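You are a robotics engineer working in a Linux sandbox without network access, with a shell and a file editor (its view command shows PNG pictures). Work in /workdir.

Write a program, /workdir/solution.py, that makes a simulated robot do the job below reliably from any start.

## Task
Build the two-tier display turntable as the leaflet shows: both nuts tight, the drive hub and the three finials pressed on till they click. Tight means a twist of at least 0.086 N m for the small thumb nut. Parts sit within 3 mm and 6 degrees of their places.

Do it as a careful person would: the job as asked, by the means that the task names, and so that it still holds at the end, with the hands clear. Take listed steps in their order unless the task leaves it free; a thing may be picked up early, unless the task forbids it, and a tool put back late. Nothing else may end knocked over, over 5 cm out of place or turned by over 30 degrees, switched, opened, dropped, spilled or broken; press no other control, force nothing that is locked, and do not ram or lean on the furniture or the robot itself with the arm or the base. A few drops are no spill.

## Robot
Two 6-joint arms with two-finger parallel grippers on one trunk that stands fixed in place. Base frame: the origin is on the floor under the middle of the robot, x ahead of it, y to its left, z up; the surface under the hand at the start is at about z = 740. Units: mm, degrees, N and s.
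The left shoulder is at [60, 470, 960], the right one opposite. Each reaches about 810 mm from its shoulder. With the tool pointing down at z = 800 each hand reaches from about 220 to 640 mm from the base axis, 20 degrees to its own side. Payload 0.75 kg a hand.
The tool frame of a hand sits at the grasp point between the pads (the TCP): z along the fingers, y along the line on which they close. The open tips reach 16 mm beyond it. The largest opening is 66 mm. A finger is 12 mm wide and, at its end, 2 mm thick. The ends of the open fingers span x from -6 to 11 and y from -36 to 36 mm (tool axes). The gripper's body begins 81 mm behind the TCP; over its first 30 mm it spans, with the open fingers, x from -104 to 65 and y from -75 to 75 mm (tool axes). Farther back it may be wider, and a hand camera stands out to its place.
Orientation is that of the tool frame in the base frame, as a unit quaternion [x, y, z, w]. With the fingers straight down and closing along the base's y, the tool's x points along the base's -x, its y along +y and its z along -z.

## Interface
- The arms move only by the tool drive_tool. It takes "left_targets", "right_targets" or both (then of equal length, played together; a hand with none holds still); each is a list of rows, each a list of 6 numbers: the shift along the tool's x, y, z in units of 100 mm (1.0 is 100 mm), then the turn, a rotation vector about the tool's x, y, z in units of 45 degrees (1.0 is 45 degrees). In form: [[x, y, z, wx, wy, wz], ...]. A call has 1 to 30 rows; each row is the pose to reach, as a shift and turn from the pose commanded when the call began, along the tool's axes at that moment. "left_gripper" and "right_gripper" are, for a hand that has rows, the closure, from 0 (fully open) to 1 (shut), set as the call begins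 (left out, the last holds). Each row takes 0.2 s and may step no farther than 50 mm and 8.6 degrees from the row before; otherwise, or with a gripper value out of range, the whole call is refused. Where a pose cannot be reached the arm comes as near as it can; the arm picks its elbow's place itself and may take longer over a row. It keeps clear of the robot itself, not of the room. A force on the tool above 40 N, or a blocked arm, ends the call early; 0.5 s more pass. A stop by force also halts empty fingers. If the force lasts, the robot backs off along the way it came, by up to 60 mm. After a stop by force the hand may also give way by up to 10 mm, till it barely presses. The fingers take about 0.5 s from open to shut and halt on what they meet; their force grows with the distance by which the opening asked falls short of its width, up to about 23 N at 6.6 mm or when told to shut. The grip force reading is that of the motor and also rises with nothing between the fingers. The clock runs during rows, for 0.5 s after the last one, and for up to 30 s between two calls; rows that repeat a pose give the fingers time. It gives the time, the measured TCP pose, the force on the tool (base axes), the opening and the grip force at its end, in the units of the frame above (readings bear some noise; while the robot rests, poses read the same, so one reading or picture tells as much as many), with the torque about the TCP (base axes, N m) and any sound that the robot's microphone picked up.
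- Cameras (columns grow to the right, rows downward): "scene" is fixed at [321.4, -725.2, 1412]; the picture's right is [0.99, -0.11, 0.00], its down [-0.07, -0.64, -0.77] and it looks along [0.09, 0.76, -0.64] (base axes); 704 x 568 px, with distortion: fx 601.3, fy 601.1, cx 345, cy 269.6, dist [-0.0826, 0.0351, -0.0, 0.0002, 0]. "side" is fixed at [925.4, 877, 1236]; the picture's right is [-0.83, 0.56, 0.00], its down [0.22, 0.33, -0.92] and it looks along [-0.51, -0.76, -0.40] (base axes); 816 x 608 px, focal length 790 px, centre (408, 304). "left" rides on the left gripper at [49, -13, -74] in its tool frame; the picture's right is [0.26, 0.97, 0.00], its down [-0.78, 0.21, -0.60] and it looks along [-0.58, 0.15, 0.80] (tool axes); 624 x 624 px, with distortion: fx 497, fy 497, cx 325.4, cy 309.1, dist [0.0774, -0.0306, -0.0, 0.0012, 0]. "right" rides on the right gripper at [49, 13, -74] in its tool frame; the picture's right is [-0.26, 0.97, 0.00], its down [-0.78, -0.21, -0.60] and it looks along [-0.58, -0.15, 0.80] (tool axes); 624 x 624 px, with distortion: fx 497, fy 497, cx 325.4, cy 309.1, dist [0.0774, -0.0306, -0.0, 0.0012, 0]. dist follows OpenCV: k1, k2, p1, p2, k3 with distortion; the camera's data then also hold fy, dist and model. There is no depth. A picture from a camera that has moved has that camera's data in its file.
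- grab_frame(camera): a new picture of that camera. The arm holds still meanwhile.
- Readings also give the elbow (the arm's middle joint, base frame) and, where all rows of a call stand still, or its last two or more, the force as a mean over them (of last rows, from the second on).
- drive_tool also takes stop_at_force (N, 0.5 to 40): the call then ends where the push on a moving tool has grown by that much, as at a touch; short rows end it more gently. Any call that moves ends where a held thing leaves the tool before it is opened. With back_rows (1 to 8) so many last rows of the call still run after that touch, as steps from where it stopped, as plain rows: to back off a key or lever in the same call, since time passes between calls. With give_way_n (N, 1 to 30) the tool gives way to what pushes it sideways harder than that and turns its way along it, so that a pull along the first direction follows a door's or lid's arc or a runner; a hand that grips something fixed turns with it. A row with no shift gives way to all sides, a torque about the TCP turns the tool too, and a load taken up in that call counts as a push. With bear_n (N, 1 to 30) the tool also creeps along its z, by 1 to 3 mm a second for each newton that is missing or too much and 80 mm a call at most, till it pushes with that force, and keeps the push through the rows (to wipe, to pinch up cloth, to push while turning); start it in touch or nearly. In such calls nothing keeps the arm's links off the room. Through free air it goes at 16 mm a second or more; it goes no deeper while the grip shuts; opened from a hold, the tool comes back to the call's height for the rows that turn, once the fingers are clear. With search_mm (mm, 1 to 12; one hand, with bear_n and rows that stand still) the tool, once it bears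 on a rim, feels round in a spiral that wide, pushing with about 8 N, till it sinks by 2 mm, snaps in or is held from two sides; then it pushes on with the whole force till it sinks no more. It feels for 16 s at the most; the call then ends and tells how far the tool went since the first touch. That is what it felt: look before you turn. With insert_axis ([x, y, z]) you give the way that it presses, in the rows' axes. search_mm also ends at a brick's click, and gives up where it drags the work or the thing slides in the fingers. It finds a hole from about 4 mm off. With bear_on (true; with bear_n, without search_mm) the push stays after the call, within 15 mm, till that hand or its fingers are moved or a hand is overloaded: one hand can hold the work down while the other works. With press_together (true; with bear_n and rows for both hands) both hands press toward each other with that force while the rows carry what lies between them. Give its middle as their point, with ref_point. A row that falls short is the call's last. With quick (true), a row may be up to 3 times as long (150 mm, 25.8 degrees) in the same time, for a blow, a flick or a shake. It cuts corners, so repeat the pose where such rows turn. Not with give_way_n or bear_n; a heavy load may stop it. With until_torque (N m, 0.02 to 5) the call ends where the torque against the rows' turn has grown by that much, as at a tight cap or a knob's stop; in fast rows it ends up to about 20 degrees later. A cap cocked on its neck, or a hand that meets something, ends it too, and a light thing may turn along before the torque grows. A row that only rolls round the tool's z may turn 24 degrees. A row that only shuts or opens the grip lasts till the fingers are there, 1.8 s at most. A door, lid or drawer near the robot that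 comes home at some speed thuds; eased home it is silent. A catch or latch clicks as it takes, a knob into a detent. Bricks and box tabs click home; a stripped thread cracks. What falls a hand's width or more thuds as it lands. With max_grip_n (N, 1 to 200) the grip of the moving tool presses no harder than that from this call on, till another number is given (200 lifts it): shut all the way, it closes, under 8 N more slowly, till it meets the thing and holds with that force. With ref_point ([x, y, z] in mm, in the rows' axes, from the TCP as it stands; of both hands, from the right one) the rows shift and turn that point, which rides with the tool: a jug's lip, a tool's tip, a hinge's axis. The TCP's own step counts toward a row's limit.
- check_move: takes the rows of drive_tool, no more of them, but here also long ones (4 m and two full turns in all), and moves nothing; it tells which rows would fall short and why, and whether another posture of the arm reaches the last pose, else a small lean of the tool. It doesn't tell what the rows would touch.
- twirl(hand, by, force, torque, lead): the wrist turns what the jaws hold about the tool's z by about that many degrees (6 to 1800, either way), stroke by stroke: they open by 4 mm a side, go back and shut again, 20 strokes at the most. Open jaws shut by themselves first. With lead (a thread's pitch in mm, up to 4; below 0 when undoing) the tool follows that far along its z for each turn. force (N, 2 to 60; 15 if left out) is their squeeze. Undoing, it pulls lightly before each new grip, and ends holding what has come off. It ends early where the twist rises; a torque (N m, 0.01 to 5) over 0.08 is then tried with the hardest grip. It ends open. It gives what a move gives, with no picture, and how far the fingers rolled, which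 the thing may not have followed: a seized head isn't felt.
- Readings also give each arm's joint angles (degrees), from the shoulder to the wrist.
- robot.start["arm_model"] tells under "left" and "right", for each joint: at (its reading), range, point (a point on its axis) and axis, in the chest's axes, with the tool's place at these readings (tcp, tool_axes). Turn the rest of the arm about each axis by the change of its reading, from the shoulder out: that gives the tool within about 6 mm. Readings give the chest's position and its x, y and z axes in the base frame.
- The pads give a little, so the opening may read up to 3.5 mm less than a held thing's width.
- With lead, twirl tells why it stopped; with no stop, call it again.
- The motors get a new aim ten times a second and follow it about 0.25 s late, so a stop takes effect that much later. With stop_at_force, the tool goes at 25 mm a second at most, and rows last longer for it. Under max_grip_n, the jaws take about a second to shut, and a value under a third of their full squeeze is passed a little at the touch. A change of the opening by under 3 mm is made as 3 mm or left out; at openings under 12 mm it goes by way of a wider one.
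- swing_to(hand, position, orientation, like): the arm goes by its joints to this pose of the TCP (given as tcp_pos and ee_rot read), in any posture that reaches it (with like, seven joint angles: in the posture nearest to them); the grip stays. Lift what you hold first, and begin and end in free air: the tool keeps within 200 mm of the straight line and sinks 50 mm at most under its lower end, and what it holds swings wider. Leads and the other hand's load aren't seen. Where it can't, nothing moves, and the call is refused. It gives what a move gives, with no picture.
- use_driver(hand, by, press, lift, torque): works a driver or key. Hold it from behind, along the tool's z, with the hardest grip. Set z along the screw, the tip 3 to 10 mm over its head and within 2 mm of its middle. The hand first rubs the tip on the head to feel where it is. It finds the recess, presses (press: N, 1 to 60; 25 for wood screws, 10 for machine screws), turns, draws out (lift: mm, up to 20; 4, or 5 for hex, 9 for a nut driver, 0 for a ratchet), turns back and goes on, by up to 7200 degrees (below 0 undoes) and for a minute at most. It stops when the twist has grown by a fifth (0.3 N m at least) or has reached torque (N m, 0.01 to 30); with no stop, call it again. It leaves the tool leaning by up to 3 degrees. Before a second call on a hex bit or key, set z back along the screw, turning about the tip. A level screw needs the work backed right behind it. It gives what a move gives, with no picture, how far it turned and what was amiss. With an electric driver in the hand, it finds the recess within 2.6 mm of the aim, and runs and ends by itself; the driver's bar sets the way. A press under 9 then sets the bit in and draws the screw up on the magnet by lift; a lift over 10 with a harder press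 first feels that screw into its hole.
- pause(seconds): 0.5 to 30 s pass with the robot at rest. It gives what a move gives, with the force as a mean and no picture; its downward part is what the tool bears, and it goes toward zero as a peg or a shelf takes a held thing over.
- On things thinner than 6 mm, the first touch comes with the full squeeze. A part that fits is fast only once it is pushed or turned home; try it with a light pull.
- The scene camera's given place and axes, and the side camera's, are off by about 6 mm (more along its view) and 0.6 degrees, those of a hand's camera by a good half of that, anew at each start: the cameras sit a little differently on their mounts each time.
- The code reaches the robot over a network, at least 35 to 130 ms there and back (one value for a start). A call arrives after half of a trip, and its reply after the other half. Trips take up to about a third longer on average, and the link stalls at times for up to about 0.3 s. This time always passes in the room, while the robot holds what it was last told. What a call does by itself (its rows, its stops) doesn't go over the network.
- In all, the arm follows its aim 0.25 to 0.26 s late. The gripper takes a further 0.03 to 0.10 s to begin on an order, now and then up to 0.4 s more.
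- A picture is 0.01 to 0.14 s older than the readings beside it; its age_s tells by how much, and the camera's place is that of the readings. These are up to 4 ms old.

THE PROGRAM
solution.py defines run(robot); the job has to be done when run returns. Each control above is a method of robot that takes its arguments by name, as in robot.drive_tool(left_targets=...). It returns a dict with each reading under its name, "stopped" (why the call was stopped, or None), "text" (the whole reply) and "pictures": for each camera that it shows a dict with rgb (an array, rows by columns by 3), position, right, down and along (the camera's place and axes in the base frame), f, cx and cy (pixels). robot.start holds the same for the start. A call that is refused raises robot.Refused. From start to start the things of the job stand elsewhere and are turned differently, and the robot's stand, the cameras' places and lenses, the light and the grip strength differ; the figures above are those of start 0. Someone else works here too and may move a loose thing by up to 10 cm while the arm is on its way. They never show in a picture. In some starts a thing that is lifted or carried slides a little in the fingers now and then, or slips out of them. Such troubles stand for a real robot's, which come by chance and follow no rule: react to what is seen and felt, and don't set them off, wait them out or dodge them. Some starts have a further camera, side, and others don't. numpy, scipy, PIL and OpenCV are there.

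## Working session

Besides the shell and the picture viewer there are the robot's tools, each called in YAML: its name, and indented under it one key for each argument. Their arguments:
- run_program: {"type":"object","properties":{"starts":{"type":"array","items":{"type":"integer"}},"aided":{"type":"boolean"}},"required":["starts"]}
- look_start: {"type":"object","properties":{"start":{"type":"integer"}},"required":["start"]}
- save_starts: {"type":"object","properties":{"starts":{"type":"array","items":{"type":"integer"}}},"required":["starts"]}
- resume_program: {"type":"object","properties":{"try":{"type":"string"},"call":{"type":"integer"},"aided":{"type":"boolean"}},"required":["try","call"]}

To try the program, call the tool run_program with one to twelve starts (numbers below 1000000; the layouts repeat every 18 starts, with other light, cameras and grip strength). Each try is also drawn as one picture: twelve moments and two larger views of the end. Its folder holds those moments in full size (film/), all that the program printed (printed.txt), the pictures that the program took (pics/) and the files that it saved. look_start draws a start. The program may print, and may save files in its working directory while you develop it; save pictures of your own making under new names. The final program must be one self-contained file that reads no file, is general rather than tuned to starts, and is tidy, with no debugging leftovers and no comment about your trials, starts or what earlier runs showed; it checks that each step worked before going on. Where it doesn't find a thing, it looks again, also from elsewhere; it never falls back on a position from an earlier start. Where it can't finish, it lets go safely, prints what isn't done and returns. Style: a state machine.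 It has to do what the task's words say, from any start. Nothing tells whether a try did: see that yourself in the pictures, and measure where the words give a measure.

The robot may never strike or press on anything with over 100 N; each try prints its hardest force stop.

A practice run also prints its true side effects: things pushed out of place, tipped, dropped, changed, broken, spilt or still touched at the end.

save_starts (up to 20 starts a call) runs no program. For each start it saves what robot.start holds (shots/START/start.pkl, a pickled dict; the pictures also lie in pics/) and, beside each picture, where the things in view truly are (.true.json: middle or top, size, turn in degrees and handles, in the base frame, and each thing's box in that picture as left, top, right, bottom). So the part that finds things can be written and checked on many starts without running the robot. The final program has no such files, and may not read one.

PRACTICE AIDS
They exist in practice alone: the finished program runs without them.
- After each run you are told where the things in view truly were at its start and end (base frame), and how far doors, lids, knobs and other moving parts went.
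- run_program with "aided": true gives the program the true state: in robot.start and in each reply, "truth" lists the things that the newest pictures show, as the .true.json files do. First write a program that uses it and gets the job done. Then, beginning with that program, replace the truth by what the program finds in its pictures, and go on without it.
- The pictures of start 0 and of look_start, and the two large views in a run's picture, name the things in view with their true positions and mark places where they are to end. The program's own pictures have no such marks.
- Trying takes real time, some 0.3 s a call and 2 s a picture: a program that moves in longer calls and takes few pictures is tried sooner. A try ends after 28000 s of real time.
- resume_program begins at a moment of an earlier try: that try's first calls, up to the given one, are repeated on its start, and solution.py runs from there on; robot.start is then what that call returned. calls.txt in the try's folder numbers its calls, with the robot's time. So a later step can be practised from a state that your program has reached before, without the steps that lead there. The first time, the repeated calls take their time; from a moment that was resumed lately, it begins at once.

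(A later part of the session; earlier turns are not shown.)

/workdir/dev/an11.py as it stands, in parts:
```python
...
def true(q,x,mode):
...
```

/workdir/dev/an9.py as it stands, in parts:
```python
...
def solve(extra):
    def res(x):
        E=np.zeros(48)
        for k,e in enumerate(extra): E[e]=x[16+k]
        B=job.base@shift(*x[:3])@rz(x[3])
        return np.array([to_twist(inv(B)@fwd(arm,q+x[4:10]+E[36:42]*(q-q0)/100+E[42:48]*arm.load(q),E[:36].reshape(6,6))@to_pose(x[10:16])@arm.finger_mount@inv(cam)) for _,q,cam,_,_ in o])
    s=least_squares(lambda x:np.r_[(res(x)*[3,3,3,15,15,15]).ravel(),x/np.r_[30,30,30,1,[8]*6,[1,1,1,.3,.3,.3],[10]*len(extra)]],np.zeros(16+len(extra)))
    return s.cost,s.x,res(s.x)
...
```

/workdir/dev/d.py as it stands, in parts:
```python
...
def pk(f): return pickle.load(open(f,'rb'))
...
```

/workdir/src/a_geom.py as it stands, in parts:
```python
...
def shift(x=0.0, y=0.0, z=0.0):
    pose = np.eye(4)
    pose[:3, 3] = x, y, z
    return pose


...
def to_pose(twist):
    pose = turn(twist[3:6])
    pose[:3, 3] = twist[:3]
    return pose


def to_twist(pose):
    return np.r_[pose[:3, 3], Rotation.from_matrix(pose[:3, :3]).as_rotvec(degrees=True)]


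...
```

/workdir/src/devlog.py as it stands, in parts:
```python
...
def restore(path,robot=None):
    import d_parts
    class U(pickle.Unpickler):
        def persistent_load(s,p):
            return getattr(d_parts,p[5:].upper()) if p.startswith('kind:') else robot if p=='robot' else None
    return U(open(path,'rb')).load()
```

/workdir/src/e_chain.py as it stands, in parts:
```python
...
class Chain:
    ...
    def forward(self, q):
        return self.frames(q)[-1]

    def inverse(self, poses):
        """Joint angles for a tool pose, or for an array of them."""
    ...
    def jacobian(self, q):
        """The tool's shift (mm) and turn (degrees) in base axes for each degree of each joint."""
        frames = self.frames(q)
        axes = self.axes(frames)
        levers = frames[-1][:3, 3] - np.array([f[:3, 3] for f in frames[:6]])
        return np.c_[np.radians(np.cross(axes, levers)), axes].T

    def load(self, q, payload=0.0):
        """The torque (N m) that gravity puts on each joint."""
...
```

```bash
cd /workdir; cat src/h_find.py src/j_job.py src/devlog.py dev/head.py dev/t.py dev/an11.py
```

```text
from g_world import *  # dev

# ---------------------------------------------------------------------------
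# Finding things in pictures, and calibrating the arms on the base plate
# ---------------------------------------------------------------------------


def peaks(view, kind, level, face, yaws, count=3):
    """Likely poses of a flat thing at a level, from the edges of its face at that height."""
    grid = np.stack(np.meshgrid(*[np.arange(-450, 450, 2.5)] * 2, [0], indexing='ij'), -1)[:, :, 0]
    grid += view.on_level(view.middle, level + face)
    uv = view.project(grid)
    lab = sample(cv2.GaussianBlur(view.lab, (0, 0), 1.2), uv)
    gx, gy = np.gradient(lab, axis=(0, 1))
    scale = view.shows(uv) / ((gx**2 + gy**2).sum(2) + (0.04 * (lab[..., 0] + 30))**2)
    fields = [cv2.GaussianBlur(np.float32(f.sum(2) * scale), (0, 0), 1.0) for f in (gx**2 - gy**2, 2 * gx * gy)]
    edges = kind.shape.edges
    edges = edges[(np.abs(edges[:, 2] - face) < 4.5) & (np.abs(edges[:, 5]) < 0.1)]
    reach = int(np.abs(edges[:, :2]).max() * 1.45 / 2.5) + 1
    best, best_yaw = np.full(uv.shape[:2], -1.0), np.zeros(uv.shape[:2])
    for yaw in yaws:
        cells = np.round(apply(rz(yaw), edges[:, :3])[:, :2] / 2.5).astype(int) + reach
        angle = 2 * (np.arctan2(edges[:, 4], edges[:, 3]) + np.radians(yaw + 90))
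        score = 0
        for field, weight in zip(fields, (np.cos(angle), np.sin(angle))):
            kernel = np.zeros((2 * reach + 1,) * 2, np.float32)
            np.add.at(kernel, tuple(cells.T), weight / len(edges))
            score = score + cv2.filter2D(field, -1, kernel, borderType=cv2.BORDER_CONSTANT)
        best_yaw[score > best] = yaw
        best = np.maximum(best, score)
    found = []
    for _ in range(count):
        i, j = np.unravel_index(best.argmax(), best.shape)
        found.append((float(best[i, j]), shift(*grid[i, j, :2], level) @ rz(best_yaw[i, j])))
        best[max(i - 8, 0):i + 9, max(j - 8, 0):j + 9] = -1
    return found


def fit_base(view, guess, reach):
    """The base plate in a view, from a guess that may be off by some pixels and, at first, in size."""
    best = None
    for nearer in (0, 12, -12, 24, -24):
        towards = unit(view.pose[:3, 3] - guess[:3, 3]) * nearer
        pose = view.slide(BASE.shape, shift(*towards) @ guess, reach)[0]
        fit = view.fit(BASE.shape, pose, doubt(pose, [20, 20, 20, 6, 6, 6]), (10, 8, 6, 4, 3, 2, 1.5))
        fit = view.fit(BASE.shape, fit.pose, doubt(pose, [20, 20, 20, 6, 6, 6]), (3, 1.5, 1.2))
        if best is None or fit.score > best.score:
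            best = fit
        if best.score > 0.55:
            break
    return best


def find_base(views):
    """The best sighting of the base plate in some views, as (view, fit), or None."""
    level = TABLE_TOP + 20
    options = [(score, k, pose) for k, view in enumerate(views)
               for score, pose in peaks(view, BASE, level, 4, range(-45, 45, 6), 1)]
    for _, k, pose in sorted(options, key=lambda option: -option[0])[:4]:
        fits = [fit_base(views[k], pose @ rz(yaw), 8) for yaw in (0, 90, 180, 270)]
        best = max(fits, key=lambda fit: fit.score)
        if best.score > 0.4 and best.count > 200:
            return views[k], best
    return None


def fit_fingers(arm, view):
    """The camera's pose on the gripper from the fingers' edges, and how well they fit."""
    view = copy(view)
    view.pose, view.blockers, pose = arm.listed_mount, [], np.eye(4)
    stiffness = doubt(pose, [4, 4, 4, 0.4, 0.4, 0.4])
    fit = view.fit(finger_shape(round(view.width)), pose, stiffness, (30, 20, 12, 6, 3, 1.5, 1.2))
    return inv(fit.pose) @ arm.listed_mount, fit.score


def calibrate(arms, sightings, base):
    """Finds the joint offsets, the cameras' mounts and the base's pose from (view, fit) sightings of the base."""
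    seen = [(arms.index(view.arm), view.q, inv(fit.pose) @ view.pose,
             np.linalg.cholesky(np.linalg.inv(np.linalg.inv(fit.information)
                                              + np.diag(np.repeat([0.2, 0.04], 3)**2))).T)
            for view, fit in sightings]
    level = shift(*base[:3, 3]) @ rz(heading(base[:, 0]))
    expected = np.r_[[30, 30, 30, 10], np.tile([2] * 6 + [1, 1, 1, 0.3, 0.3, 0.15], 2)]

    def unpack(x):
        mounts = [to_pose(x[10 + 12 * i:16 + 12 * i]) @ arm.finger_mount for i, arm in enumerate(arms)]
        return level @ shift(*x[:3]) @ rz(x[3]), [x[4:10], x[16:22]], mounts

    def misses(x):
        pose, offsets, mounts = unpack(x)
        rows = [weight @ to_twist(camera @ inv(arms[i].forward(q + offsets[i]) @ mounts[i]) @ pose)
                for i, q, camera, weight in seen]
        return np.concatenate(rows + [x / expected])

    x = least_squares(misses, np.zeros(28), x_scale=expected).x
    x = least_squares(misses, x, x_scale=expected, loss='soft_l1', f_scale=2).x
    pose, offsets, mounts = unpack(x)
    for arm, offset, mount in zip(arms, offsets, mounts):
        arm.offsets, arm.mount = offset, mount
    log('calibrated', len(seen), 'rms', round(misses(x)[:-28].std(), 2), to_twist(pose), x[4:].reshape(4, 6))  # dev
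    return pose
from h_find import *  # dev

# ---------------------------------------------------------------------------
# The job, as a state machine
# ---------------------------------------------------------------------------


class Job:
    """Each state is a method that returns the next state, or None at the end."""

    def __init__(self, robot):
        self.robot = robot
        self.arms = [Arm(robot, 'left'), Arm(robot, 'right')]
        self.things, self.views, self.floor = [], [], TABLE_TOP + 10
        self.active = None

    def heights(self, without=None):
        return Heights([thing for thing in self.things if thing is not without], self.floor, without)

    def travel(self, arm, pose, opening=None, load=None, heights=None):
        if self.active not in (None, arm):
            self.park(self.active)
        self.active = arm
        if not arm.in_step:
            arm.regain_step()
        arm.sweep(route(arm, pose, heights or self.heights(), max(arm.width, opening or 0), load), opening)

    def park(self, arm):
        self.active = arm
        self.travel(arm, shift(350, -400 * arm.sign, 980) @ TOOL_DOWN, FULL_OPENING)
        self.active = None

    def look_at(self, arm, target, distance, wanted_slant=25):
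        """A view of a point from about that far, or None where the arm can't get one."""
        heights = self.heights()
        for reach in (distance, 1.2 * distance, 1.5 * distance, 0.8 * distance):
            poses = viewpoints(arm, target, reach, heights)
            if len(poses):
                effort = np.abs(arm.joints(poses) - arm.q).max(1)
                cost = np.abs(slant(arm, poses) - wanted_slant) + 0.15 * effort
                self.travel(arm, poses[cost.argmin()], FULL_OPENING, heights=heights)
                return arm.look()
        return None

    def survey(self):
        for arm in self.arms:
            self.park(arm)
        for arm in self.arms:
            views = []
            for x, y in ((380, 590), (590, 590), (590, 350), (380, 350), (380, 110), (590, 110)):
                views.append(self.look_at(arm, np.array([x, -y * arm.sign, TABLE_TOP]), 350))
            views = [view for view in views if view]
            mounts = sorted((fit_fingers(arm, view) for view in views), key=lambda found: -found[1])
            log('fingers', np.array([np.r_[to_twist(m @ inv(arm.listed_mount)), s] for m, s in mounts]))  # dev
            change = np.median([to_twist(mount @ inv(arm.listed_mount)) for mount, _ in mounts[:5]], axis=0)
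            arm.mount = arm.finger_mount = to_pose(change) @ arm.listed_mount
            self.views += [arm.register(view) for view in views]
        return self.calibrate

    def calibrate(self):
        sightings = [find_base(self.views)]
        base = sightings[0][1].pose
        log('base', to_twist(base), sightings[0][1].score)  # dev
        for arm in self.arms[::-1]:
            heights = self.heights()
            poses = np.concatenate([viewpoints(arm, base[:3, 3], far, heights) for far in (190, 250, 320, 400)])
            poses = poses[(slant(arm, poses) < 58) & (np.abs(arm.joints(poses)[:, 5]) < 120)]
            joints, chosen = arm.joints(poses), [int(poses[:, 2, 3].argmin())]
            near = 250 / np.linalg.norm(poses[:, :3, 3] - base[:3, 3], axis=1).clip(200)
            while len(chosen) < 7:
                apart = np.linalg.norm((joints[:, None] - joints[chosen]) * [4, 2, 1, 2, 1, 1], axis=2)
                chosen.append(int((apart.min(1) * near).argmax()))
            while chosen:
                k = min(chosen, key=lambda k: np.abs(joints[k] - arm.q).max())
                chosen.remove(k)
                self.travel(arm, poses[k], FULL_OPENING, heights=heights)
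                view = arm.look()
                self.views.append(view)
                fit = fit_base(view, base, 70)
                log('base view', arm.side, view.q, round(fit.score, 2), fit.count, to_twist(fit.pose))  # dev
                if fit.score > 0.4:
                    sightings.append((view, fit))
        self.base = calibrate(self.arms, sightings, base)
        self.floor = self.base[2, 3] - PLATE
        for view in self.views:
            view.arm.register(view)
        checkpoint(self)  # dev
        return None


def run(robot):
    state = Job(robot).survey
    while state:
        state = state()
import pickle,os,time
import numpy as np
np.set_printoptions(suppress=True,linewidth=200,precision=2)
S=dict(robot=None,n=0,loud=True,calls=0,t0=time.time(),now=0)
def log(*a):
    line=' '.join(str(x) for x in a)
    if S['robot'] is None:
        if S['loud']: print(line)
        return
    with open('log.txt','a') as f: f.write(f"[{S['calls']} {S['now']:.0f}s {time.time()-S['t0']:.0f}r] {line}\n")
def keep(view,picture):
    if S['robot'] is None: return
    os.makedirs('views',exist_ok=True)
    import cv2
    p={k:v for k,v in picture.items() if k!='rgb'};p['jpg']=cv2.imencode('.jpg',picture['rgb'][:,:,::-1],[1,97,cv2.IMWRITE_JPEG_SAMPLING_FACTOR,cv2.IMWRITE_JPEG_SAMPLING_FACTOR_444])[1]
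    a=view.arm;view.number=S['calls']
    pickle.dump(dict(picture=p,side=a.side,width=a.width,offsets=a.offsets,mount=a.mount),open(f"views/{S['calls']:04d}.pkl",'wb'))
STD=('t:','left_','right_','chest ','left joints','right joints')
def trace(arm):
    if S['robot'] is None: return
    r=arm.reply
    with open('trace.txt','a') as f: f.write(f"[{S['calls']} {r['t']:.1f}] {arm.side[0]} p{arm.pose[:3,3].round(1)} q{arm.q.round(2)} lag{(arm.q-arm.aim).round(2)} w{arm.width} F{r[arm.side+'_contact_force']} T{r[arm.side+'_wrist_torque']}\n")
class Spy:
    def __init__(s,robot,calls=0):
        s.r=robot;s.start=robot.start;s.Refused=robot.Refused;S['robot']=s;S['calls']=calls;S['t0']=time.time()
    def __getattr__(s,name):
        if name.startswith('__'): raise AttributeError(name)
        f=getattr(s.r,name)
        def g(**k):
            try: o=f(**k)
            except s.Refused as e:
                log('REFUSED',name,str(e)[:300]);raise
            S['calls']+=1;S['now']=o.get('t',S['now'])
            extra=[l for l in o['text'].splitlines() if not l.startswith(STD)] if name!='grab_frame' else []
            if extra or o.get('stopped'): log('REPLY',name,o.get('stopped'),extra)
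            return o
        return g
    def __reduce__(s): return (type(None),())
def checkpoint(job):
    if S['robot'] is None: return
    os.makedirs('ck',exist_ok=True)
    import io
    from d_parts import Kind
    from c_view import View
    class P(pickle.Pickler):
        def persistent_id(s,o):
            if isinstance(o,Kind): return 'kind:'+o.name
            if isinstance(o,View): return 'view'
            if isinstance(o,Spy): return 'robot'
    with open(f"ck/{S['calls']:04d}.pkl",'wb') as f: P(f).dump(job)
def restore(path,robot=None):
    import d_parts
    class U(pickle.Unpickler):
        def persistent_load(s,p):
            return getattr(d_parts,p[5:].upper()) if p.startswith('kind:') else robot if p=='robot' else None
    return U(open(path,'rb')).load()
import os,sys
os.environ['OMP_NUM_THREADS']=os.environ['OPENBLAS_NUM_THREADS']='1'
sys.path.insert(0,'/workdir/src')
import devlog,j_job
from j_job import *
def resume(robot,run,n):
    spy=devlog.Spy(robot,n);job=devlog.restore(f'/workdir/runs/{run}/ck/{n:04d}.pkl',spy);return job
import sys;sys.path.insert(0,'/workdir/src');sys.path.insert(0,'/workdir/dev')
import pickle,glob,time,json
from j_job import *
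import devlog
from mont import mont
from d import pk,draw,top
class Fake:
    Refused=RuntimeError
    def __init__(s,n=1): s.start=pk(f'/workdir/shots/{n}/start.pkl')
def lview(f,arms=None):
    j=pk(f);p=j['picture'];p['rgb']=cv2.imdecode(p['jpg'],1)[:,:,::-1]
    if arms: a=arms[j['side']=='right']
    else:
        a=Arm(Fake(),j['side']);a.offsets,a.mount=j['offsets'],j['mount']
    a.width=j['width'];v=a.view(p);v.number=int(f[-8:-4]);return v
def crop(v,P,half,things=(),sc=400,gam=0.75,text=None):
    c=v.project(np.array(P,float));r=max(half*v.f/np.linalg.norm(P-v.pose[:3,3]),6)
    im=cv2.resize(draw(v,list(things),sc/2/int(r),(*c,r),gam=gam),(sc,sc),interpolation=cv2.INTER_AREA)
    if text: cv2.putText(im,text,(3,14),0,0.45,(0,0,0),3);cv2.putText(im,text,(3,14),0,0.45,(0,255,255),1)
    return im
from t import *
job=devlog.restore('runs/011_start10/ck/0058.pkl');arm=job.arms[0];O=sorted(pk('dev/s10.pkl')[:34],key=lambda o:o[1][2])
def dls(q,e,lam,w):
    J=arm.jacobian(q);W=np.r_[1,1,1,w,w,w];J=J*W[:,None];return J.T@np.linalg.solve(J@J.T+lam**2*np.eye(6),e*W)
def true(q,x,mode):
    d=x[4:10];c=np.r_[x[16:19],0,0,0]
    if mode=='read': return q+d+dls(q,c,x[19],np.exp(x[20]))
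    if mode=='off': return q+d+dls(q+d,c,x[19],np.exp(x[20]))
    if mode=='true':
        t=q+d
        for _ in range(6): t=.5*t+.5*(q+d+dls(t,c,x[19],np.exp(x[20])))
        return t
    if mode=='clip':
        s=dls(q,c,0,1);return q+d+s*min(1,x[19]*10/max(np.abs(s).max(),1e-9))
    if mode=='clipn':
        s=dls(q,c,0,1);return q+d+s*min(1,x[19]*10/max(norm(s),1e-9))
    if mode=='three':
        J=arm.jacobian(q)[:3,:3];return q+d+np.r_[J.T@np.linalg.solve(J@J.T+x[19]**2*np.eye(3),c[:3]),0,0,0]
for mode in ('read','off','true','clip','clipn','three'):
  def res(x,o):
    B=job.base@shift(*x[:3])@rz(x[3])
    return np.array([to_twist(inv(B)@arm.forward(true(q,x,mode))@to_pose(x[10:16])@arm.finger_mount@inv(cam)) for _,q,cam,_,_ in o])
  x0=np.zeros(21);x0[4:10]=[1.2,.3,.3,-7,3.5,5];x0[16:21]=[5,-8,0,.5,1]
  s=least_squares(lambda x:np.r_[(res(x,O)*[3,3,3,15,15,15]).ravel(),x/np.r_[30,30,30,1,[8]*6,[1,1,1,.3,.3,.3],30,30,30,9,9]],x0)
  print(mode,round(s.cost),res(s.x,O).std(0),job.base[:3,3]+s.x[:3],s.x[3:])
```

```bash
cd /workdir; kill -- -$(cat /tmp/bash_jobs.1000/5ec065af613e/pid) 2>/dev/null; sleep 1; cat /tmp/bash_jobs.1000/5ec065af613e/stdout; sed -i 's/,x0)$/,x0,max_nfev=25,x_scale="jac")/' dev/an11.py; export OMP_NUM_THREADS=1 OPENBLAS_NUM_THREADS=1; timeout 300 python -u dev/an11.py
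```

```text
read 656 [0.72 1.11 1.32 0.11 0.1  0.08] [499.29 -10.5  751.86] [  0.07   1.36  -0.06   0.31  -7.     3.8    5.04   1.48  -0.42  -3.41   0.02   0.32  -0.01  18.82 -12.88 -13.49  -0.     2.74]
off 986 [0.86 1.17 1.3  0.12 0.16 0.24] [491.15 -15.82 760.46] [  0.85   0.2   -0.17   0.78  -7.09   3.5    4.98   1.74  -0.34  -5.25   0.13   0.32  -0.01   2.84 -27.76  -5.43  -0.     2.63]
true 1125 [0.57 1.53 1.27 0.13 0.17 0.26] [475.44 -10.41 776.02] [  0.13   0.81  -0.07   0.83  -7.07   3.33   4.89   1.67  -0.25  -5.53   0.13   0.31  -0.01  -9.33 -18.9   11.34   1.04   5.92]
clip 404 [0.81 0.64 0.6  0.09 0.12 0.15] [489.81 -14.64 754.29] [  0.03   1.39   0.14   0.55  -7.     3.48   5.07   1.14  -0.37  -2.7    0.1    0.33  -0.01   9.05 -16.81  -8.26   1.     0.  ]
clipn 397 [0.8  0.64 0.6  0.09 0.12 0.15] [489.71 -14.91 754.14] [  0.03   1.39   0.13   0.55  -7.     3.48   5.07   1.16  -0.38  -2.69   0.1    0.33  -0.01   9.   -17.1   -8.38   1.26   0.  ]
three 1265 [0.45 1.79 1.16 0.16 0.17 0.29] [485.46   2.44 762.65] [-0.12  1.27  0.21 -0.23 -7.04  3.52  4.81  0.41 -0.18 -1.92  0.14  0.29 -0.01  0.23  3.53 -3.27 -0.    0.  ]
read 656 [0.71 1.11 1.32 0.11 0.1  0.07] [498.24 -11.39 751.89] [ -0.07   1.5   -0.05   0.29  -7.     3.8    5.04   1.47  -0.42  -3.38   0.02   0.32  -0.01  18.91 -12.67 -13.41  -0.     1.56]
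off 1012 [0.95 1.22 1.2  0.13 0.17 0.25] [492.61 -21.09 741.68] [  0.42   0.61  -0.05   0.75  -7.09   3.41   4.97   2.    -0.43  -5.75   0.13   0.32  -0.     7.98 -30.19 -23.06   0.     0.72]
true 1125 [0.58 1.53 1.27 0.13 0.17 0.26] [476.03 -10.61 774.56] [  0.14   0.8   -0.09   0.84  -7.07   3.34   4.89   1.69  -0.26  -5.56   0.13   0.31  -0.01  -8.68 -19.26   9.65   1.03   4.94]
clip 404 [0.81 0.64 0.6  0.09 0.12 0.15] [489.81 -14.64 754.29] [  0.03   1.39   0.14   0.55  -7.     3.48   5.07   1.14  -0.37  -2.7    0.1    0.33  -0.01   9.05 -16.81  -8.26   1.     0.  ]
clipn 397 [0.8  0.64 0.6  0.09 0.12 0.15] [489.71 -14.91 754.14] [  0.03   1.39   0.13   0.55  -7.     3.48   5.07   1.16  -0.38  -2.69   0.1    0.33  -0.01   9.   -17.1   -8.38   1.26   0.  ]
three 1267 [0.43 1.79 1.19 0.15 0.17 0.29] [485.84   1.93 761.63] [-0.12  1.27  0.31 -0.31 -7.04  3.51  4.84  0.41 -0.18 -1.73  0.13  0.29  0.01  0.38  3.29 -3.65  0.03  0.  ]
```

```bash
cd /workdir; cat dev/an10.py; cat dev/d.py dev/mont.py; cat solution.py
```

```text
from t import *
job=devlog.restore('runs/011_start10/ck/0058.pkl');arm=job.arms[0];O=[x for x in pk('runs/011_start10/sight.pkl') if x[0]=='left']
for f in sorted(glob.glob('runs/012_start10/views/*.pkl')):
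    v=lview(f,job.arms);F=fit_base(v,job.base,30);O.append(('left',v.q,inv(F.pose)@v.pose,F.information,v.number))
pickle.dump(O,open('dev/s10.pkl','wb'))
B=shift(486,-3,761);M=to_pose([.7,0,-1,0,.33,0])@arm.finger_mount
last=O[0][1]
for side,q,cam,info,n in O:
    T=B@cam@inv(M);print(n,q.round(1),''.join('+' if d>.3 else '-' if d<-.3 else '.' for d in q-last),arm.inverse(T)-q,to_twist(inv(B)@arm.forward(q+arm.offsets)@arm.mount@inv(cam)));last=q
import sys;sys.path.insert(0,'/workdir/src');sys.path.insert(0,'/workdir/dev')
import pickle,glob,time,json
from c_view import *
from mont import mont
np.set_printoptions(suppress=True,linewidth=200,precision=2)
def pk(f): return pickle.load(open(f,'rb'))
def draw(v,things,sc=1,crop=None,gam=0.8,text=None):
    im=(255*(np.clip(v.rgb,0,255)/255)**gam).astype(np.uint8)[:,:,::-1].copy()
    x0,y0=0,0
    if crop is not None:
        cx,cy,r=[int(a) for a in crop];x0,y0=cx-r,cy-r
        im=cv2.copyMakeBorder(im,1000,1000,1000,1000,0)[1000+y0:1000+y0+2*r,1000+x0:1000+x0+2*r]
    im=cv2.resize(im,None,fx=sc,fy=sc,interpolation=cv2.INTER_CUBIC)
    for k,(s,p) in enumerate(things):
        e=v.edges(s,p,[t for i,t in enumerate(things) if i!=k and t[0] is not s and False])
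        uv=(v.project(apply(p,e.points))-[x0,y0]+0.5)*sc-0.5
        for u in uv: cv2.circle(im,(int(u[0]*16),int(u[1]*16)),12,[(0,0,255),(0,255,0),(255,0,255),(255,255,0)][k%4],-1,cv2.LINE_AA,4)
    if text: cv2.putText(im,text,(3,14),0,0.5,(0,255,255),1)
    return im
def top(v,c,z,half,res):
    n=int(2*half*res);g=(np.arange(n)+0.5)/res-half
    X=np.stack(np.broadcast_arrays(c[0]-g[:,None],c[1]-g[None,:],z),-1)
    im=sample(v.rgb,v.project(X));im=(255*(np.clip(im,0,255)/255)**0.8).astype(np.uint8)[:,:,::-1].copy()
    for k in range(-int(half//10)*10,int(half)+1,10):
        u=int((half-k)*res);cv2.line(im,(u,0),(u,8 if k%50 else 16),(0,0,255));cv2.line(im,(0,u),(8 if k%50 else 16,u),(0,0,255))
    return im
def mount(h):
    s=1 if h=='left' else -1
    M=np.eye(4);a=unit([-0.577,0.1525*s,0.8025]);r=unit([0.1525*s,0.577,0]);M[:3]=np.c_[r,np.cross(a,r),a,[48.7,-13*s,-73.3]];return M
def fingers(w):
    s=Shape()
    for side in(-1,1):
        V=np.array([[7.75,0,16.5],[-2,-0.14,16.1],[7.56,1.56,17.06],[-22.04,5.58,-39.5],[13.98,15.62,-14.5],[-2,1.5,16.3],[-22,22,-40],[21,5,-40],[19,26,-40]])*[1,side,1]+[0,side*w/2,0]
        for a,b in((0,1),(1,3),(2,4)): s.line(V[a],V[b])
        s.solid(V,'black')
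        s.solid(np.array([[x,y,z] for x,z in((20,-36),(27.5,-43),(29,-52),(20,-66),(-22,-66),(-24,-40)) for y in(4,28)])*[1,side,1]+[0,side*w/2,0],'black')
    return s.close()
def calmount(js,h):
    M=mount(h);P=np.eye(4)
    for j in js:
        v=View(j,M);s=fingers(j['read'][h+'_grip_width'] if 'read' in j else 66)
        P=v.fit(s,P,[4,4,4,.4,.4,.4],spreads=(30,20,12,6,3,1.5,1.2),prior=np.eye(4)).pose
    return inv(P)@M
def bundle(make,th,free,obs,spreads=(3,2,1.2,1.2),sigma=None,verbose=True):
    """obs: list of [view,pose]; refines th (dict) and poses"""
    for sp in spreads:
        S=make(th);Sd=[]
        for k in free:
            t=dict(th);t[k]+=1e-3;s=make(t);s.edges=np.concatenate(s.lines)[S.kept,:6];Sd.append(s)
        H=np.eye(len(free))*1.0;g=np.zeros(len(free));keep=[];rs=[]
        for o in obs:
            v,pose=o[0],o[1];others=o[2] if len(o)>2 else ()
            F=v.fit(S,pose,[30]*3+[10]*3 if sigma is None else sigma,spreads=(sp,sp),others=others);o[1]=pose=F.pose
            e=v.edges(S,pose,others)
            if len(e.points)<10: continue
            t,n,q=v.match(e,pose,sp);eye=apply(inv(pose),v.pose[:3,3])
            f=lambda P,T=pose:((v.project(apply(T,P))-t)*n).sum(1)
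            r=f(e.points);w=q/(1+(r/(0.5*sp))**2)**2
            A=np.array([(f(s.outline(eye)[0][e.index])-r)/1e-3 for s in Sd]).T
            B=np.array([(f(e.points,pose@to_pose(d*1e-3))-r)/1e-3 for d in np.eye(6)]).T
            Hb=(B.T*w)@B+np.diag(1/np.square(np.array([30]*3+[10]*3 if sigma is None else sigma,float)));Hab=(A.T*w)@B
            H+=(A.T*w)@A-Hab@np.linalg.solve(Hb,Hab.T);g+=A.T@(w*r)-Hab@np.linalg.solve(Hb,B.T@(w*r));rs.append(F.score)
        d=-np.linalg.solve(H,g)
        for k,x in zip(free,d): th[k]+=x
        if verbose: print(sp,'score',np.round([np.min(rs),np.median(rs)],2),'step',np.round(np.abs(d).max(),2))
    sd=np.sqrt(np.diag(np.linalg.inv(H)))
    print(' '.join(f'{k}={th[k]:.2f}({s:.2f})' for k,s in zip(free,sd)))
    return th
import sys,cv2,numpy as np
def mont(ims,cols,out,scale=1):
    h=max(i.shape[0] for i in ims);w=max(i.shape[1] for i in ims)
    rows=(len(ims)+cols-1)//cols
    M=np.zeros((rows*h,cols*w,3),np.uint8)
    for k,i in enumerate(ims):
        r,c=divmod(k,cols);M[r*h:r*h+i.shape[0],c*w:c*w+i.shape[1]]=i
    if scale!=1: M=cv2.resize(M,None,fx=scale,fy=scale,interpolation=cv2.INTER_AREA if scale<1 else cv2.INTER_CUBIC)
    cv2.imwrite(out,M)
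if __name__=='__main__':
    out=sys.argv[1];cols=int(sys.argv[2]);sc=float(sys.argv[3])
    ims=[]
    for f in sys.argv[4:]:
        i=cv2.imread(f);cv2.putText(i,f[-28:],(3,14),0,0.5,(0,255,255),1);ims.append(i)
    mont(ims,cols,out,sc)
import os,sys
os.environ['OMP_NUM_THREADS']=os.environ['OPENBLAS_NUM_THREADS']='1'
sys.path.insert(0,'/workdir/src')
import devlog,j_job
from j_job import *
def resume(robot,run,n):
    spy=devlog.Spy(robot,n);job=devlog.restore(f'/workdir/runs/{run}/ck/{n:04d}.pkl',spy);return job
def run(robot):
    job=resume(robot,'011_start10',58);arm=job.arms[0];H=job.heights();rng=np.random.default_rng(0)
    poses=np.concatenate([viewpoints(arm, job.base[:3, 3], far, H) for far in (190, 250, 320)])
    poses=poses[slant(arm,poses)<58];J=arm.joints(poses)
    for i in range(24):
        ok=np.flatnonzero(np.abs(J-arm.q).max(1)<90);k=rng.choice(ok)
        job.travel(arm,poses[k],66,heights=H);arm.look()
    q0=np.array([46,36,68,0,72,-20.])
    job.travel(arm,arm.forward(q0+arm.offsets),66);arm.look()
    for j in range(6):
        for d in (1.5,0,-1.5,0):
            q=q0.copy();q[j]+=d;arm.follow([q],rest=2);arm.look()
```

```bash
cd /workdir; export OMP_NUM_THREADS=1 OPENBLAS_NUM_THREADS=1; cat > dev/an12.py <<'E'
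from t import *
job=devlog.restore('runs/011_start10/ck/0058.pkl');arm=job.arms[0];O=sorted(pk('dev/s10.pkl')[:34],key=lambda o:o[1][2])
print(to_twist(job.base))
for f in glob.glob('shots/10/pics/*scene*true.json'):
    for t in json.load(open(f)) if isinstance(json.load(open(f)),list) else json.load(open(f))['things']: print(str(t)[:200])
B=shift(490,-9,761);M=to_pose([.7,0,-1.2,0,.33,0])@arm.finger_mount
for side,q,cam,info,n in O:
    T=B@cam@inv(M);R=arm.forward(q)
    print(n,q.round(0),'dp',(T[:3,3]-R[:3,3]).round(1),'dr',to_twist(T@inv(R))[3:].round(1),'dq',(arm.inverse(T)-q).round(1))
E
python dev/an12.py
```

```text
[482.75  -5.47 759.96   0.     0.     0.43]
{'name': 'green gear motor', 'centre': [618.0, -157.0, 767.0], 'size': [72.0, 66.0, 36.0], 'yaw': -173.0, 'tilt': 0, 'foot_top_z': [749.0, 785.0], 'box': [443, 231, 460, 263]}
{'name': 'roller bracket', 'centre': [367.0, 336.0, 766.0], 'size': [24.0, 18.0, 35.0], 'yaw': 125.0, 'tilt': 0, 'foot_top_z': [749.0, 784.0], 'box': [153, 189, 172, 210]}
{'name': 'orange roller', 'centre': [365.0, -165.0, 762.0], 'size': [24.0, 24.0, 24.0], 'yaw': 173.0, 'tilt': 90, 'foot_top_z': [750.0, 774.0], 'box': [368, 337, 382, 354]}
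{'name': 'roller bracket', 'centre': [479.0, 364.0, 766.0], 'size': [24.0, 18.0, 35.0], 'yaw': 119.0, 'tilt': 0, 'foot_top_z': [749.0, 784.0], 'box': [189, 156, 205, 172]}
{'name': 'orange roller', 'centre': [365.0, -223.0, 762.0], 'size': [24.0, 24.0, 24.0], 'yaw': 173.0, 'tilt': 90, 'foot_top_z': [750.0, 774.0], 'box': [398, 358, 413, 374]}
{'name': 'roller bracket', 'centre': [551.0, 118.0, 766.0], 'size': [24.0, 18.0, 35.0], 'yaw': 107.0, 'tilt': 0, 'foot_top_z': [749.0, 784.0], 'box': [306, 185, 322, 207]}
{'name': 'orange roller', 'centre': [365.0, -281.0, 762.0], 'size': [24.0, 24.0, 24.0], 'yaw': 173.0, 'tilt': 90, 'foot_top_z': [750.0, 774.0], 'box': [430, 379, 445, 396]}
{'name': 'roller bracket', 'centre': [410.0, 390.0, 766.0], 'size': [24.0, 18.0, 35.0], 'yaw': -123.0, 'tilt': 0, 'foot_top_z': [749.0, 784.0], 'box': [154, 164, 169, 186]}
{'name': 'orange roller', 'centre': [365.0, -339.0, 762.0], 'size': [24.0, 24.0, 24.0], 'yaw': 173.0, 'tilt': 90, 'foot_top_z': [750.0, 774.0], 'box': [463, 402, 479, 418]}
{'name': 'black platter', 'centre': [530.0, 235.0, 771.0], 'size': [180.0, 179.0, 32.0], 'yaw': -90.0, 'tilt': 0, 'foot_top_z': [755.0, 787.0], 'box': [214, 147, 307, 211]}
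{'name': 'pillar', 'centre': [505.0, -160.0, 788.0], 'size': [16.0, 16.0, 78.0], 'yaw': -90.0, 'tilt': 0, 'foot_top_z': [749.0, 827.0], 'box': [419, 262, 432, 291]}
{'name': 'pillar', 'centre': [505.0, -210.0, 788.0], 'size': [16.0, 16.0, 78.0], 'yaw': -90.0, 'tilt': 0, 'foot_top_z': [749.0, 827.0], 'box': [444, 277, 458, 306]}
{'name': 'pillar', 'centre': [505.0, -260.0, 788.0], 'size': [16.0, 16.0, 78.0], 'yaw': -90.0, 'tilt': 0, 'foot_top_z': [749.0, 827.0], 'box': [470, 305, 484, 323]}
{'name': 'white upper tier', 'centre': [595.0, -320.0, 771.0], 'size': [132.0, 132.0, 21.0], 'yaw': -90.0, 'tilt': 0, 'foot_top_z': [761.0, 782.0], 'box': [495, 276, 523, 332]}
{'name': 'small thumb nut', 'centre': [367.0, -12.0, 755.0], 'size': [15.0, 15.0, 12.0], 'yaw': -119.0, 'tilt': 0, 'foot_top_z': [749.0, 761.0], 'box': [297, 291, 306, 303]}
{'name': 'small thumb nut', 'centre': [611.0, -59.0, 755.0], 'size': [15.0, 15.0, 12.0], 'yaw': 69.0, 'tilt': 0, 'foot_top_z': [749.0, 761.0], 'box': [405, 221, 414, 231]}
80 [ 35.  50.  31.  40.  71. 118.] dp [ -2.6   5.4 -21.1] dr [7.9 1.9 1.8] dq [ 1.3  4.1 -7.5 -7.9  6.5  7.6]
78 [ 41.  48.  32.  17.  65. 157.] dp [  2.1   8.3 -14.9] dr [6.6 0.9 3.7] dq [ 1.2  4.7 -8.6 -7.4  7.9  6.2]
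96 [ 42.  48.  33.  -0.  99. -69.] dp [ 2.6 13.3 -0.5] dr [ 7.6 -1.8  5.5] dq [ 1.2  4.  -7.1 -6.9  7.2  4.9]
54 [55. 54. 35. -0. 90. 40.] dp [ 7.1 12.7 -1.9] dr [ 7.  -3.9  4.2] dq [ 1.1  3.7 -6.4 -7.   6.7  4.7]
50 [ 41.  51.  42.   0.  87. -64.] dp [ 3.7 10.  -1.3] dr [ 7.9 -1.9  3.8] dq [ 1.4  4.3 -7.7 -7.   7.5  4.8]
58 [ 37.  52.  42.  34.  64. 117.] dp [ -4.5   3.8 -19. ] dr [8.  1.3 0.7] dq [ 1.6  4.  -7.2 -8.2  6.5  7.3]
68 [64. 47. 42. -0. 84. 60.] dp [ 9.5  8.7 -5.2] dr [ 6.2 -4.1  3.8] dq [ 1.1  4.2 -6.8 -6.9  6.8  4.2]
70 [ 40.  50.  43.  26.  56. 136.] dp [ -2.9   1.7 -18.4] dr [7.3 1.  1.2] dq [ 1.6  4.5 -7.8 -8.3  7.2  7. ]
62 [ 49.  42.  45.   5.  97. -15.] dp [ 6.4  8.8 -4.1] dr [ 8.  -2.9  3.8] dq [ 1.4  4.1 -6.6 -6.9  6.5  4.9]
84 [ 46.  41.  46.   3.  96. -33.] dp [ 5.9  7.9 -3.6] dr [ 8.  -2.6  3.8] dq [ 1.5  4.3 -6.9 -7.   6.7  4.9]
16 [ 34.  39.  48.  -3. 100. -27.] dp [1.9 4.9 1. ] dr [ 8.4 -2.   4.3] dq [ 2.1  3.7 -5.9 -7.3  6.   5.3]
106 [  58.   49.   48.  -33.   71. -103.] dp [7.  2.4 6.6] dr [ 3.8 -4.8  3.8] dq [ 1.3  3.9 -6.4 -6.3  5.9  2.8]
74 [ 36.  48.  48.  43.  58. 110.] dp [ -7.2  -3.  -22.2] dr [ 7.7  1.9 -0.7] dq [ 1.9  4.4 -7.8 -8.9  6.4  8.1]
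72 [ 36.  48.  50.  42.  58. 111.] dp [ -7.6  -2.8 -22.3] dr [ 7.7  1.8 -0.9] dq [ 1.9  4.3 -7.4 -8.8  6.2  7.9]
76 [ 42.  45.  52.  18.  48. 154.] dp [ -1.7  -0.9 -17.1] dr [6.6 0.8 0.9] dq [ 1.6  4.3 -7.1 -7.8  7.   6.1]
100 [68. 42. 58. -8. 71. 68.] dp [11.6  7.  -1.9] dr [ 5.1 -4.7  2.7] dq [ 0.9  2.8 -4.3 -6.7  5.4  3.7]
52 [  57.   43.   60.  -38.   59. -108.] dp [ 7.5 -0.7  5.9] dr [ 3.4 -4.6  3. ] dq [ 1.3  3.3 -5.  -6.1  5.1  2.9]
66 [ 47.  40.  62.   7.  74. -17.] dp [ 5.7  8.1 -6.4] dr [ 7.6 -2.1  1.7] dq [ 1.4  3.3 -5.1 -7.   5.9  4.9]
94 [ 39.  33.  64.   7.  80. -55.] dp [ 4.3  7.1 -5.8] dr [ 8.1 -1.   2.4] dq [ 1.8  3.5 -5.3 -7.1  6.   5.2]
82 [62. 34. 65.  1. 71. 45.] dp [10.1  8.4 -5.9] dr [ 6.3 -3.6  2.2] dq [ 1.   2.8 -3.9 -6.7  5.2  4.1]
88 [62. 33. 67.  1. 70. 45.] dp [10.2  8.2 -5.1] dr [ 6.3 -3.7  2.1] dq [ 1.   2.7 -4.  -6.8  5.3  4.1]
108 [ 46.  36.  68.  -0.  72. -20.] dp [ 6.6  7.2 -4. ] dr [ 7.3 -2.3  1.9] dq [ 1.5  3.1 -4.5 -7.   5.5  4.7]
104 [ 48.  28.  72.   7.  76. -16.] dp [ 7.   8.7 -6.5] dr [ 7.7 -2.1  1.9] dq [ 1.4  3.  -4.1 -7.   5.2  4.8]
64 [ 35.  27.  78.  14.  66. -61.] dp [ 1.3  6.  -9.6] dr [7.9 0.4 0.8] dq [ 1.9  3.  -4.2 -7.3  5.3  5.4]
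56 [ 67.  31.  78. -14.  62.  58.] dp [12.9  5.6 -0.3] dr [ 4.8 -4.6  1.7] dq [ 0.8  2.3 -3.  -6.5  4.5  3.5]
60 [66. 29. 80. -7. 58. 53.] dp [11.   6.6 -4. ] dr [ 5.3 -3.8  1.3] dq [ 0.9  2.3 -3.  -6.5  4.6  3.6]
86 [ 40.  21.  87.  12.  61. -41.] dp [ 2.7  6.6 -9.7] dr [ 7.4 -0.2  0.4] dq [ 1.7  2.8 -3.5 -7.1  4.8  5.1]
48 [ 31.  25.  87.  16.  60. -66.] dp [-0.3  5.  -8.6] dr [ 7.7  1.1 -0.2] dq [ 2.   2.8 -4.1 -7.4  5.3  5.7]
90 [53. 21. 87.  6. 59.  4.] dp [ 7.2  8.  -8.4] dr [ 6.7 -2.   0.8] dq [ 1.1  2.6 -3.  -6.8  4.5  4.2]
98 [53. 21. 88.  6. 60.  5.] dp [ 7.3  8.5 -8.4] dr [ 6.7 -2.   0.7] dq [ 1.1  2.5 -3.  -6.8  4.5  4.2]
102 [61. 21. 95. -4. 48. 33.] dp [ 9.1  6.4 -6.4] dr [ 5.5 -2.8  0.4] dq [ 0.8  2.2 -2.5 -6.4  4.2  3.5]
14 [ 51.   7. 101.  -1.  81.  -8.] dp [14.1 11.2  0.4] dr [ 7.6 -3.7  1.3] dq [ 1.1  2.5 -2.6 -7.1  4.1  4.2]
46 [ 46.  15. 103.   5.  46. -17.] dp [ 4.6  5.9 -7.9] dr [ 6.4 -0.7 -0.4] dq [ 1.3  2.5 -3.  -6.8  4.6  4.4]
92 [ 45.  14. 105.  12.  42. -22.] dp [  1.5   4.3 -10.9] dr [ 6.3  0.1 -1. ] dq [ 1.3  2.6 -3.  -6.8  4.5  4.5]
```

```bash
cd /workdir; export OMP_NUM_THREADS=1 OPENBLAS_NUM_THREADS=1; cat > dev/an13.py <<'E'
from t import *
job=devlog.restore('runs/011_start10/ck/0058.pkl');arm=job.arms[0];O=sorted(pk('dev/s10.pkl')[:34],key=lambda o:o[1][2])
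def dls(q,e,lam,w):
    J=arm.jacobian(q);W=np.r_[1,1,1,w,w,w];J=J*W[:,None];return J.T@np.linalg.solve(J@J.T+lam**2*np.eye(6),e*W)
def true(q,x,mode):
    d=x[4:10];c=np.r_[x[16:19],0,0,0];lam,w=np.exp(x[19])*.87,17.45*np.exp(x[20])
    if mode=='none': return q+d
    if mode=='read': return q+d+dls(q,c,lam,w)
    if mode=='clipj': return q+d+np.clip(dls(q,c,.01,w),-8*np.exp(x[19]),8*np.exp(x[19]))
    if mode=='true':
        t=q+d
        for _ in range(3): t=q+d+dls(t,c,lam,w)
        return t
    if mode=='mid':
        t=q
        for _ in range(3): t=q+dls(t,c,lam,w)
        return t+d
for mode,sel in (('none',O[16:]),('read',O[16:]),('read',O),('mid',O),('true',O),('clipj',O)):
  def res(x,o):
    B=shift(490,-9,761)@shift(*x[:3])@rz(x[3])
    return np.array([to_twist(inv(B)@arm.forward(true(q,x,mode))@to_pose(x[10:16])@arm.finger_mount@inv(cam)) for _,q,cam,_,_ in o])
  x0=np.zeros(21);x0[4:10]=[1.2,.3,.3,-7,3.5,5];x0[16:19]=[6,-11,0];x0[10:16]=[.7,0,-1.2,0,.33,0]
  s=least_squares(lambda x:np.r_[(res(x,sel)*[3,3,3,15,15,15]).ravel(),(x-x0)/np.r_[[30 if mode=='none' else 3]*3,1,[8]*6,[1,1,1,.3,.3,.3],30,30,30,3,3]],x0,max_nfev=15,x_scale='jac')
  print(mode,len(sel),round(s.cost),res(s.x,sel).std(0),s.x[:4],s.x[4:])
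  if mode=='none':
    for o,r in zip(O,res(s.x,O)): print(o[1].round(0),r)
E
timeout 400 python -u dev/an13.py
```

```text
none 18 91 [0.31 0.4  0.47 0.1  0.08 0.1 ] [-8.46  6.74  1.74  0.03] [  1.63   0.43  -0.1   -6.9    3.7    4.9    0.09   0.66  -1.25  -0.02   0.46  -0.     6.   -11.     0.     0.     0.  ]
[ 35.  50.  31.  40.  71. 118.] [-1.93 -6.77 -3.23 -0.32  0.14 -1.15]
[ 41.  48.  32.  17.  65. 157.] [-1.06 -6.55 -3.15 -0.17 -0.14 -1.03]
[ 42.  48.  33.  -0.  99. -69.] [ 0.68 -6.26 -3.4   0.18 -0.09 -0.94]
[55. 54. 35. -0. 90. 40.] [ 0.61 -5.06 -1.88  0.07  0.22 -0.7 ]
[ 41.  51.  42.   0.  87. -64.] [ 0.06 -3.12 -2.38 -0.   -0.07 -0.62]
[ 37.  52.  42.  34.  64. 117.] [-2.28 -3.16 -1.76 -0.55  0.3  -0.76]
[64. 47. 42. -0. 84. 60.] [ 0.95 -1.23 -0.05 -0.1   0.04 -0.25]
[ 40.  50.  43.  26.  56. 136.] [-1.82 -2.49 -1.45 -0.57  0.16 -0.68]
[ 49.  42.  45.   5.  97. -15.] [ 0.8  -0.5  -0.65  0.12  0.06 -0.36]
[ 46.  41.  46.   3.  96. -33.] [ 0.79 -0.08 -0.41  0.05  0.01 -0.33]
[ 34.  39.  48.  -3. 100. -27.] [-0.59  1.81 -0.91 -0.06  0.58 -0.33]
[  58.   49.   48.  -33.   71. -103.] [ 0.76 -1.74 -0.67 -0.09 -0.25 -0.23]
[ 36.  48.  48.  43.  58. 110.] [-2.73 -0.69 -0.67 -0.72  0.24 -0.57]
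[ 36.  48.  50.  42.  58. 111.] [-2.25  0.01  0.15 -0.71  0.25 -0.45]
[ 42.  45.  52.  18.  48. 154.] [-1.56 -0.62 -0.39 -0.48 -0.05 -0.34]
[68. 42. 58. -8. 71. 68.] [ 0.16 -0.63 -0.23 -0.08  0.02 -0.04]
[  57.   43.   60.  -38.   59. -108.] [ 0.3  -1.16 -0.24 -0.16 -0.22 -0.14]
[ 47.  40.  62.   7.  74. -17.] [ 0.    0.07 -0.68  0.03  0.1  -0.16]
[ 39.  33.  64.   7.  80. -55.] [ 0.19  0.23 -0.79 -0.13 -0.   -0.14]
[62. 34. 65.  1. 71. 45.] [ 0.32 -0.26  0.21 -0.02 -0.   -0.01]
[62. 33. 67.  1. 70. 45.] [ 0.21 -0.12 -0.65 -0.03  0.03 -0.03]
[ 46.  36.  68.  -0.  72. -20.] [ 0.05  0.35 -0.09  0.01  0.11 -0.11]
[ 48.  28.  72.   7.  76. -16.] [ 0.05  0.27 -0.44  0.03  0.08 -0.08]
[ 35.  27.  78.  14.  66. -61.] [-0.31  0.06 -0.01 -0.19  0.04 -0.05]
[ 67.  31.  78. -14.  62.  58.] [ 0.01 -0.32  0.48 -0.05 -0.06  0.1 ]
[66. 29. 80. -7. 58. 53.] [ 0.33 -0.29  0.4  -0.02 -0.06  0.07]
[ 40.  21.  87.  12.  61. -41.] [-0.03  0.49  0.2  -0.04  0.07  0.  ]
[ 31.  25.  87.  16.  60. -66.] [-0.97  0.15 -0.53 -0.24  0.07 -0.06]
[53. 21. 87.  6. 59.  4.] [0.1  0.33 0.49 0.1  0.04 0.08]
[53. 21. 88.  6. 60.  5.] [0.04 0.04 0.43 0.11 0.04 0.09]
[61. 21. 95. -4. 48. 33.] [ 0.35 -0.01  0.89  0.09 -0.05  0.18]
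[ 51.   7. 101.  -1.  81.  -8.] [-0.34 -0.56 -0.19 -0.02  0.02  0.05]
[ 46.  15. 103.   5.  46. -17.] [-0.25  0.12  0.05  0.03  0.03  0.09]
[ 45.  14. 105.  12.  42. -22.] [-0.05  0.61  0.49  0.04 -0.    0.12]
read 18 43 [0.19 0.23 0.44 0.08 0.03 0.04] [ 2.45 -2.82  3.09  0.08] [ 1.94  0.11  0.23 -6.93  3.67  5.02  0.59 -0.05 -0.99  0.04  0.41  0.   14.8  -9.44  1.12 -1.9   0.21]
read 34 657 [0.71 1.12 1.32 0.1  0.1  0.07] [ 4.51 -4.98 -7.37 -0.03] [  1.9   -0.09   0.31  -7.     3.82   5.05   1.48  -0.43  -3.49   0.03   0.32   0.    18.57 -12.4  -12.05  -2.64   0.73]
mid 34 856 [0.88 1.35 1.3  0.11 0.12 0.14] [ 2.07 -1.15 -6.38 -1.01] [  2.61   0.24  -0.07  -7.11   3.78   4.94   0.79  -0.03  -2.37   0.06   0.28  -0.    20.08  -0.04 -10.3   -0.67   1.62]
true 34 1130 [0.6  1.53 1.28 0.13 0.17 0.27] [-5.26  3.01  6.59  1.26] [  0.11  -0.18   0.92  -7.06   3.36   4.9    1.82  -0.31  -5.72   0.13   0.31   0.    -4.95 -19.95   1.66   0.18   2.45]
clipj 34 1247 [0.51 1.84 1.37 0.12 0.16 0.25] [-3.93  4.52 -0.96  0.16] [ 1.33  0.71 -0.24 -7.02  3.67  4.94  0.64  0.01 -2.09  0.12  0.3   0.03  2.12 -3.54 -1.12 -0.82  0.04]
```

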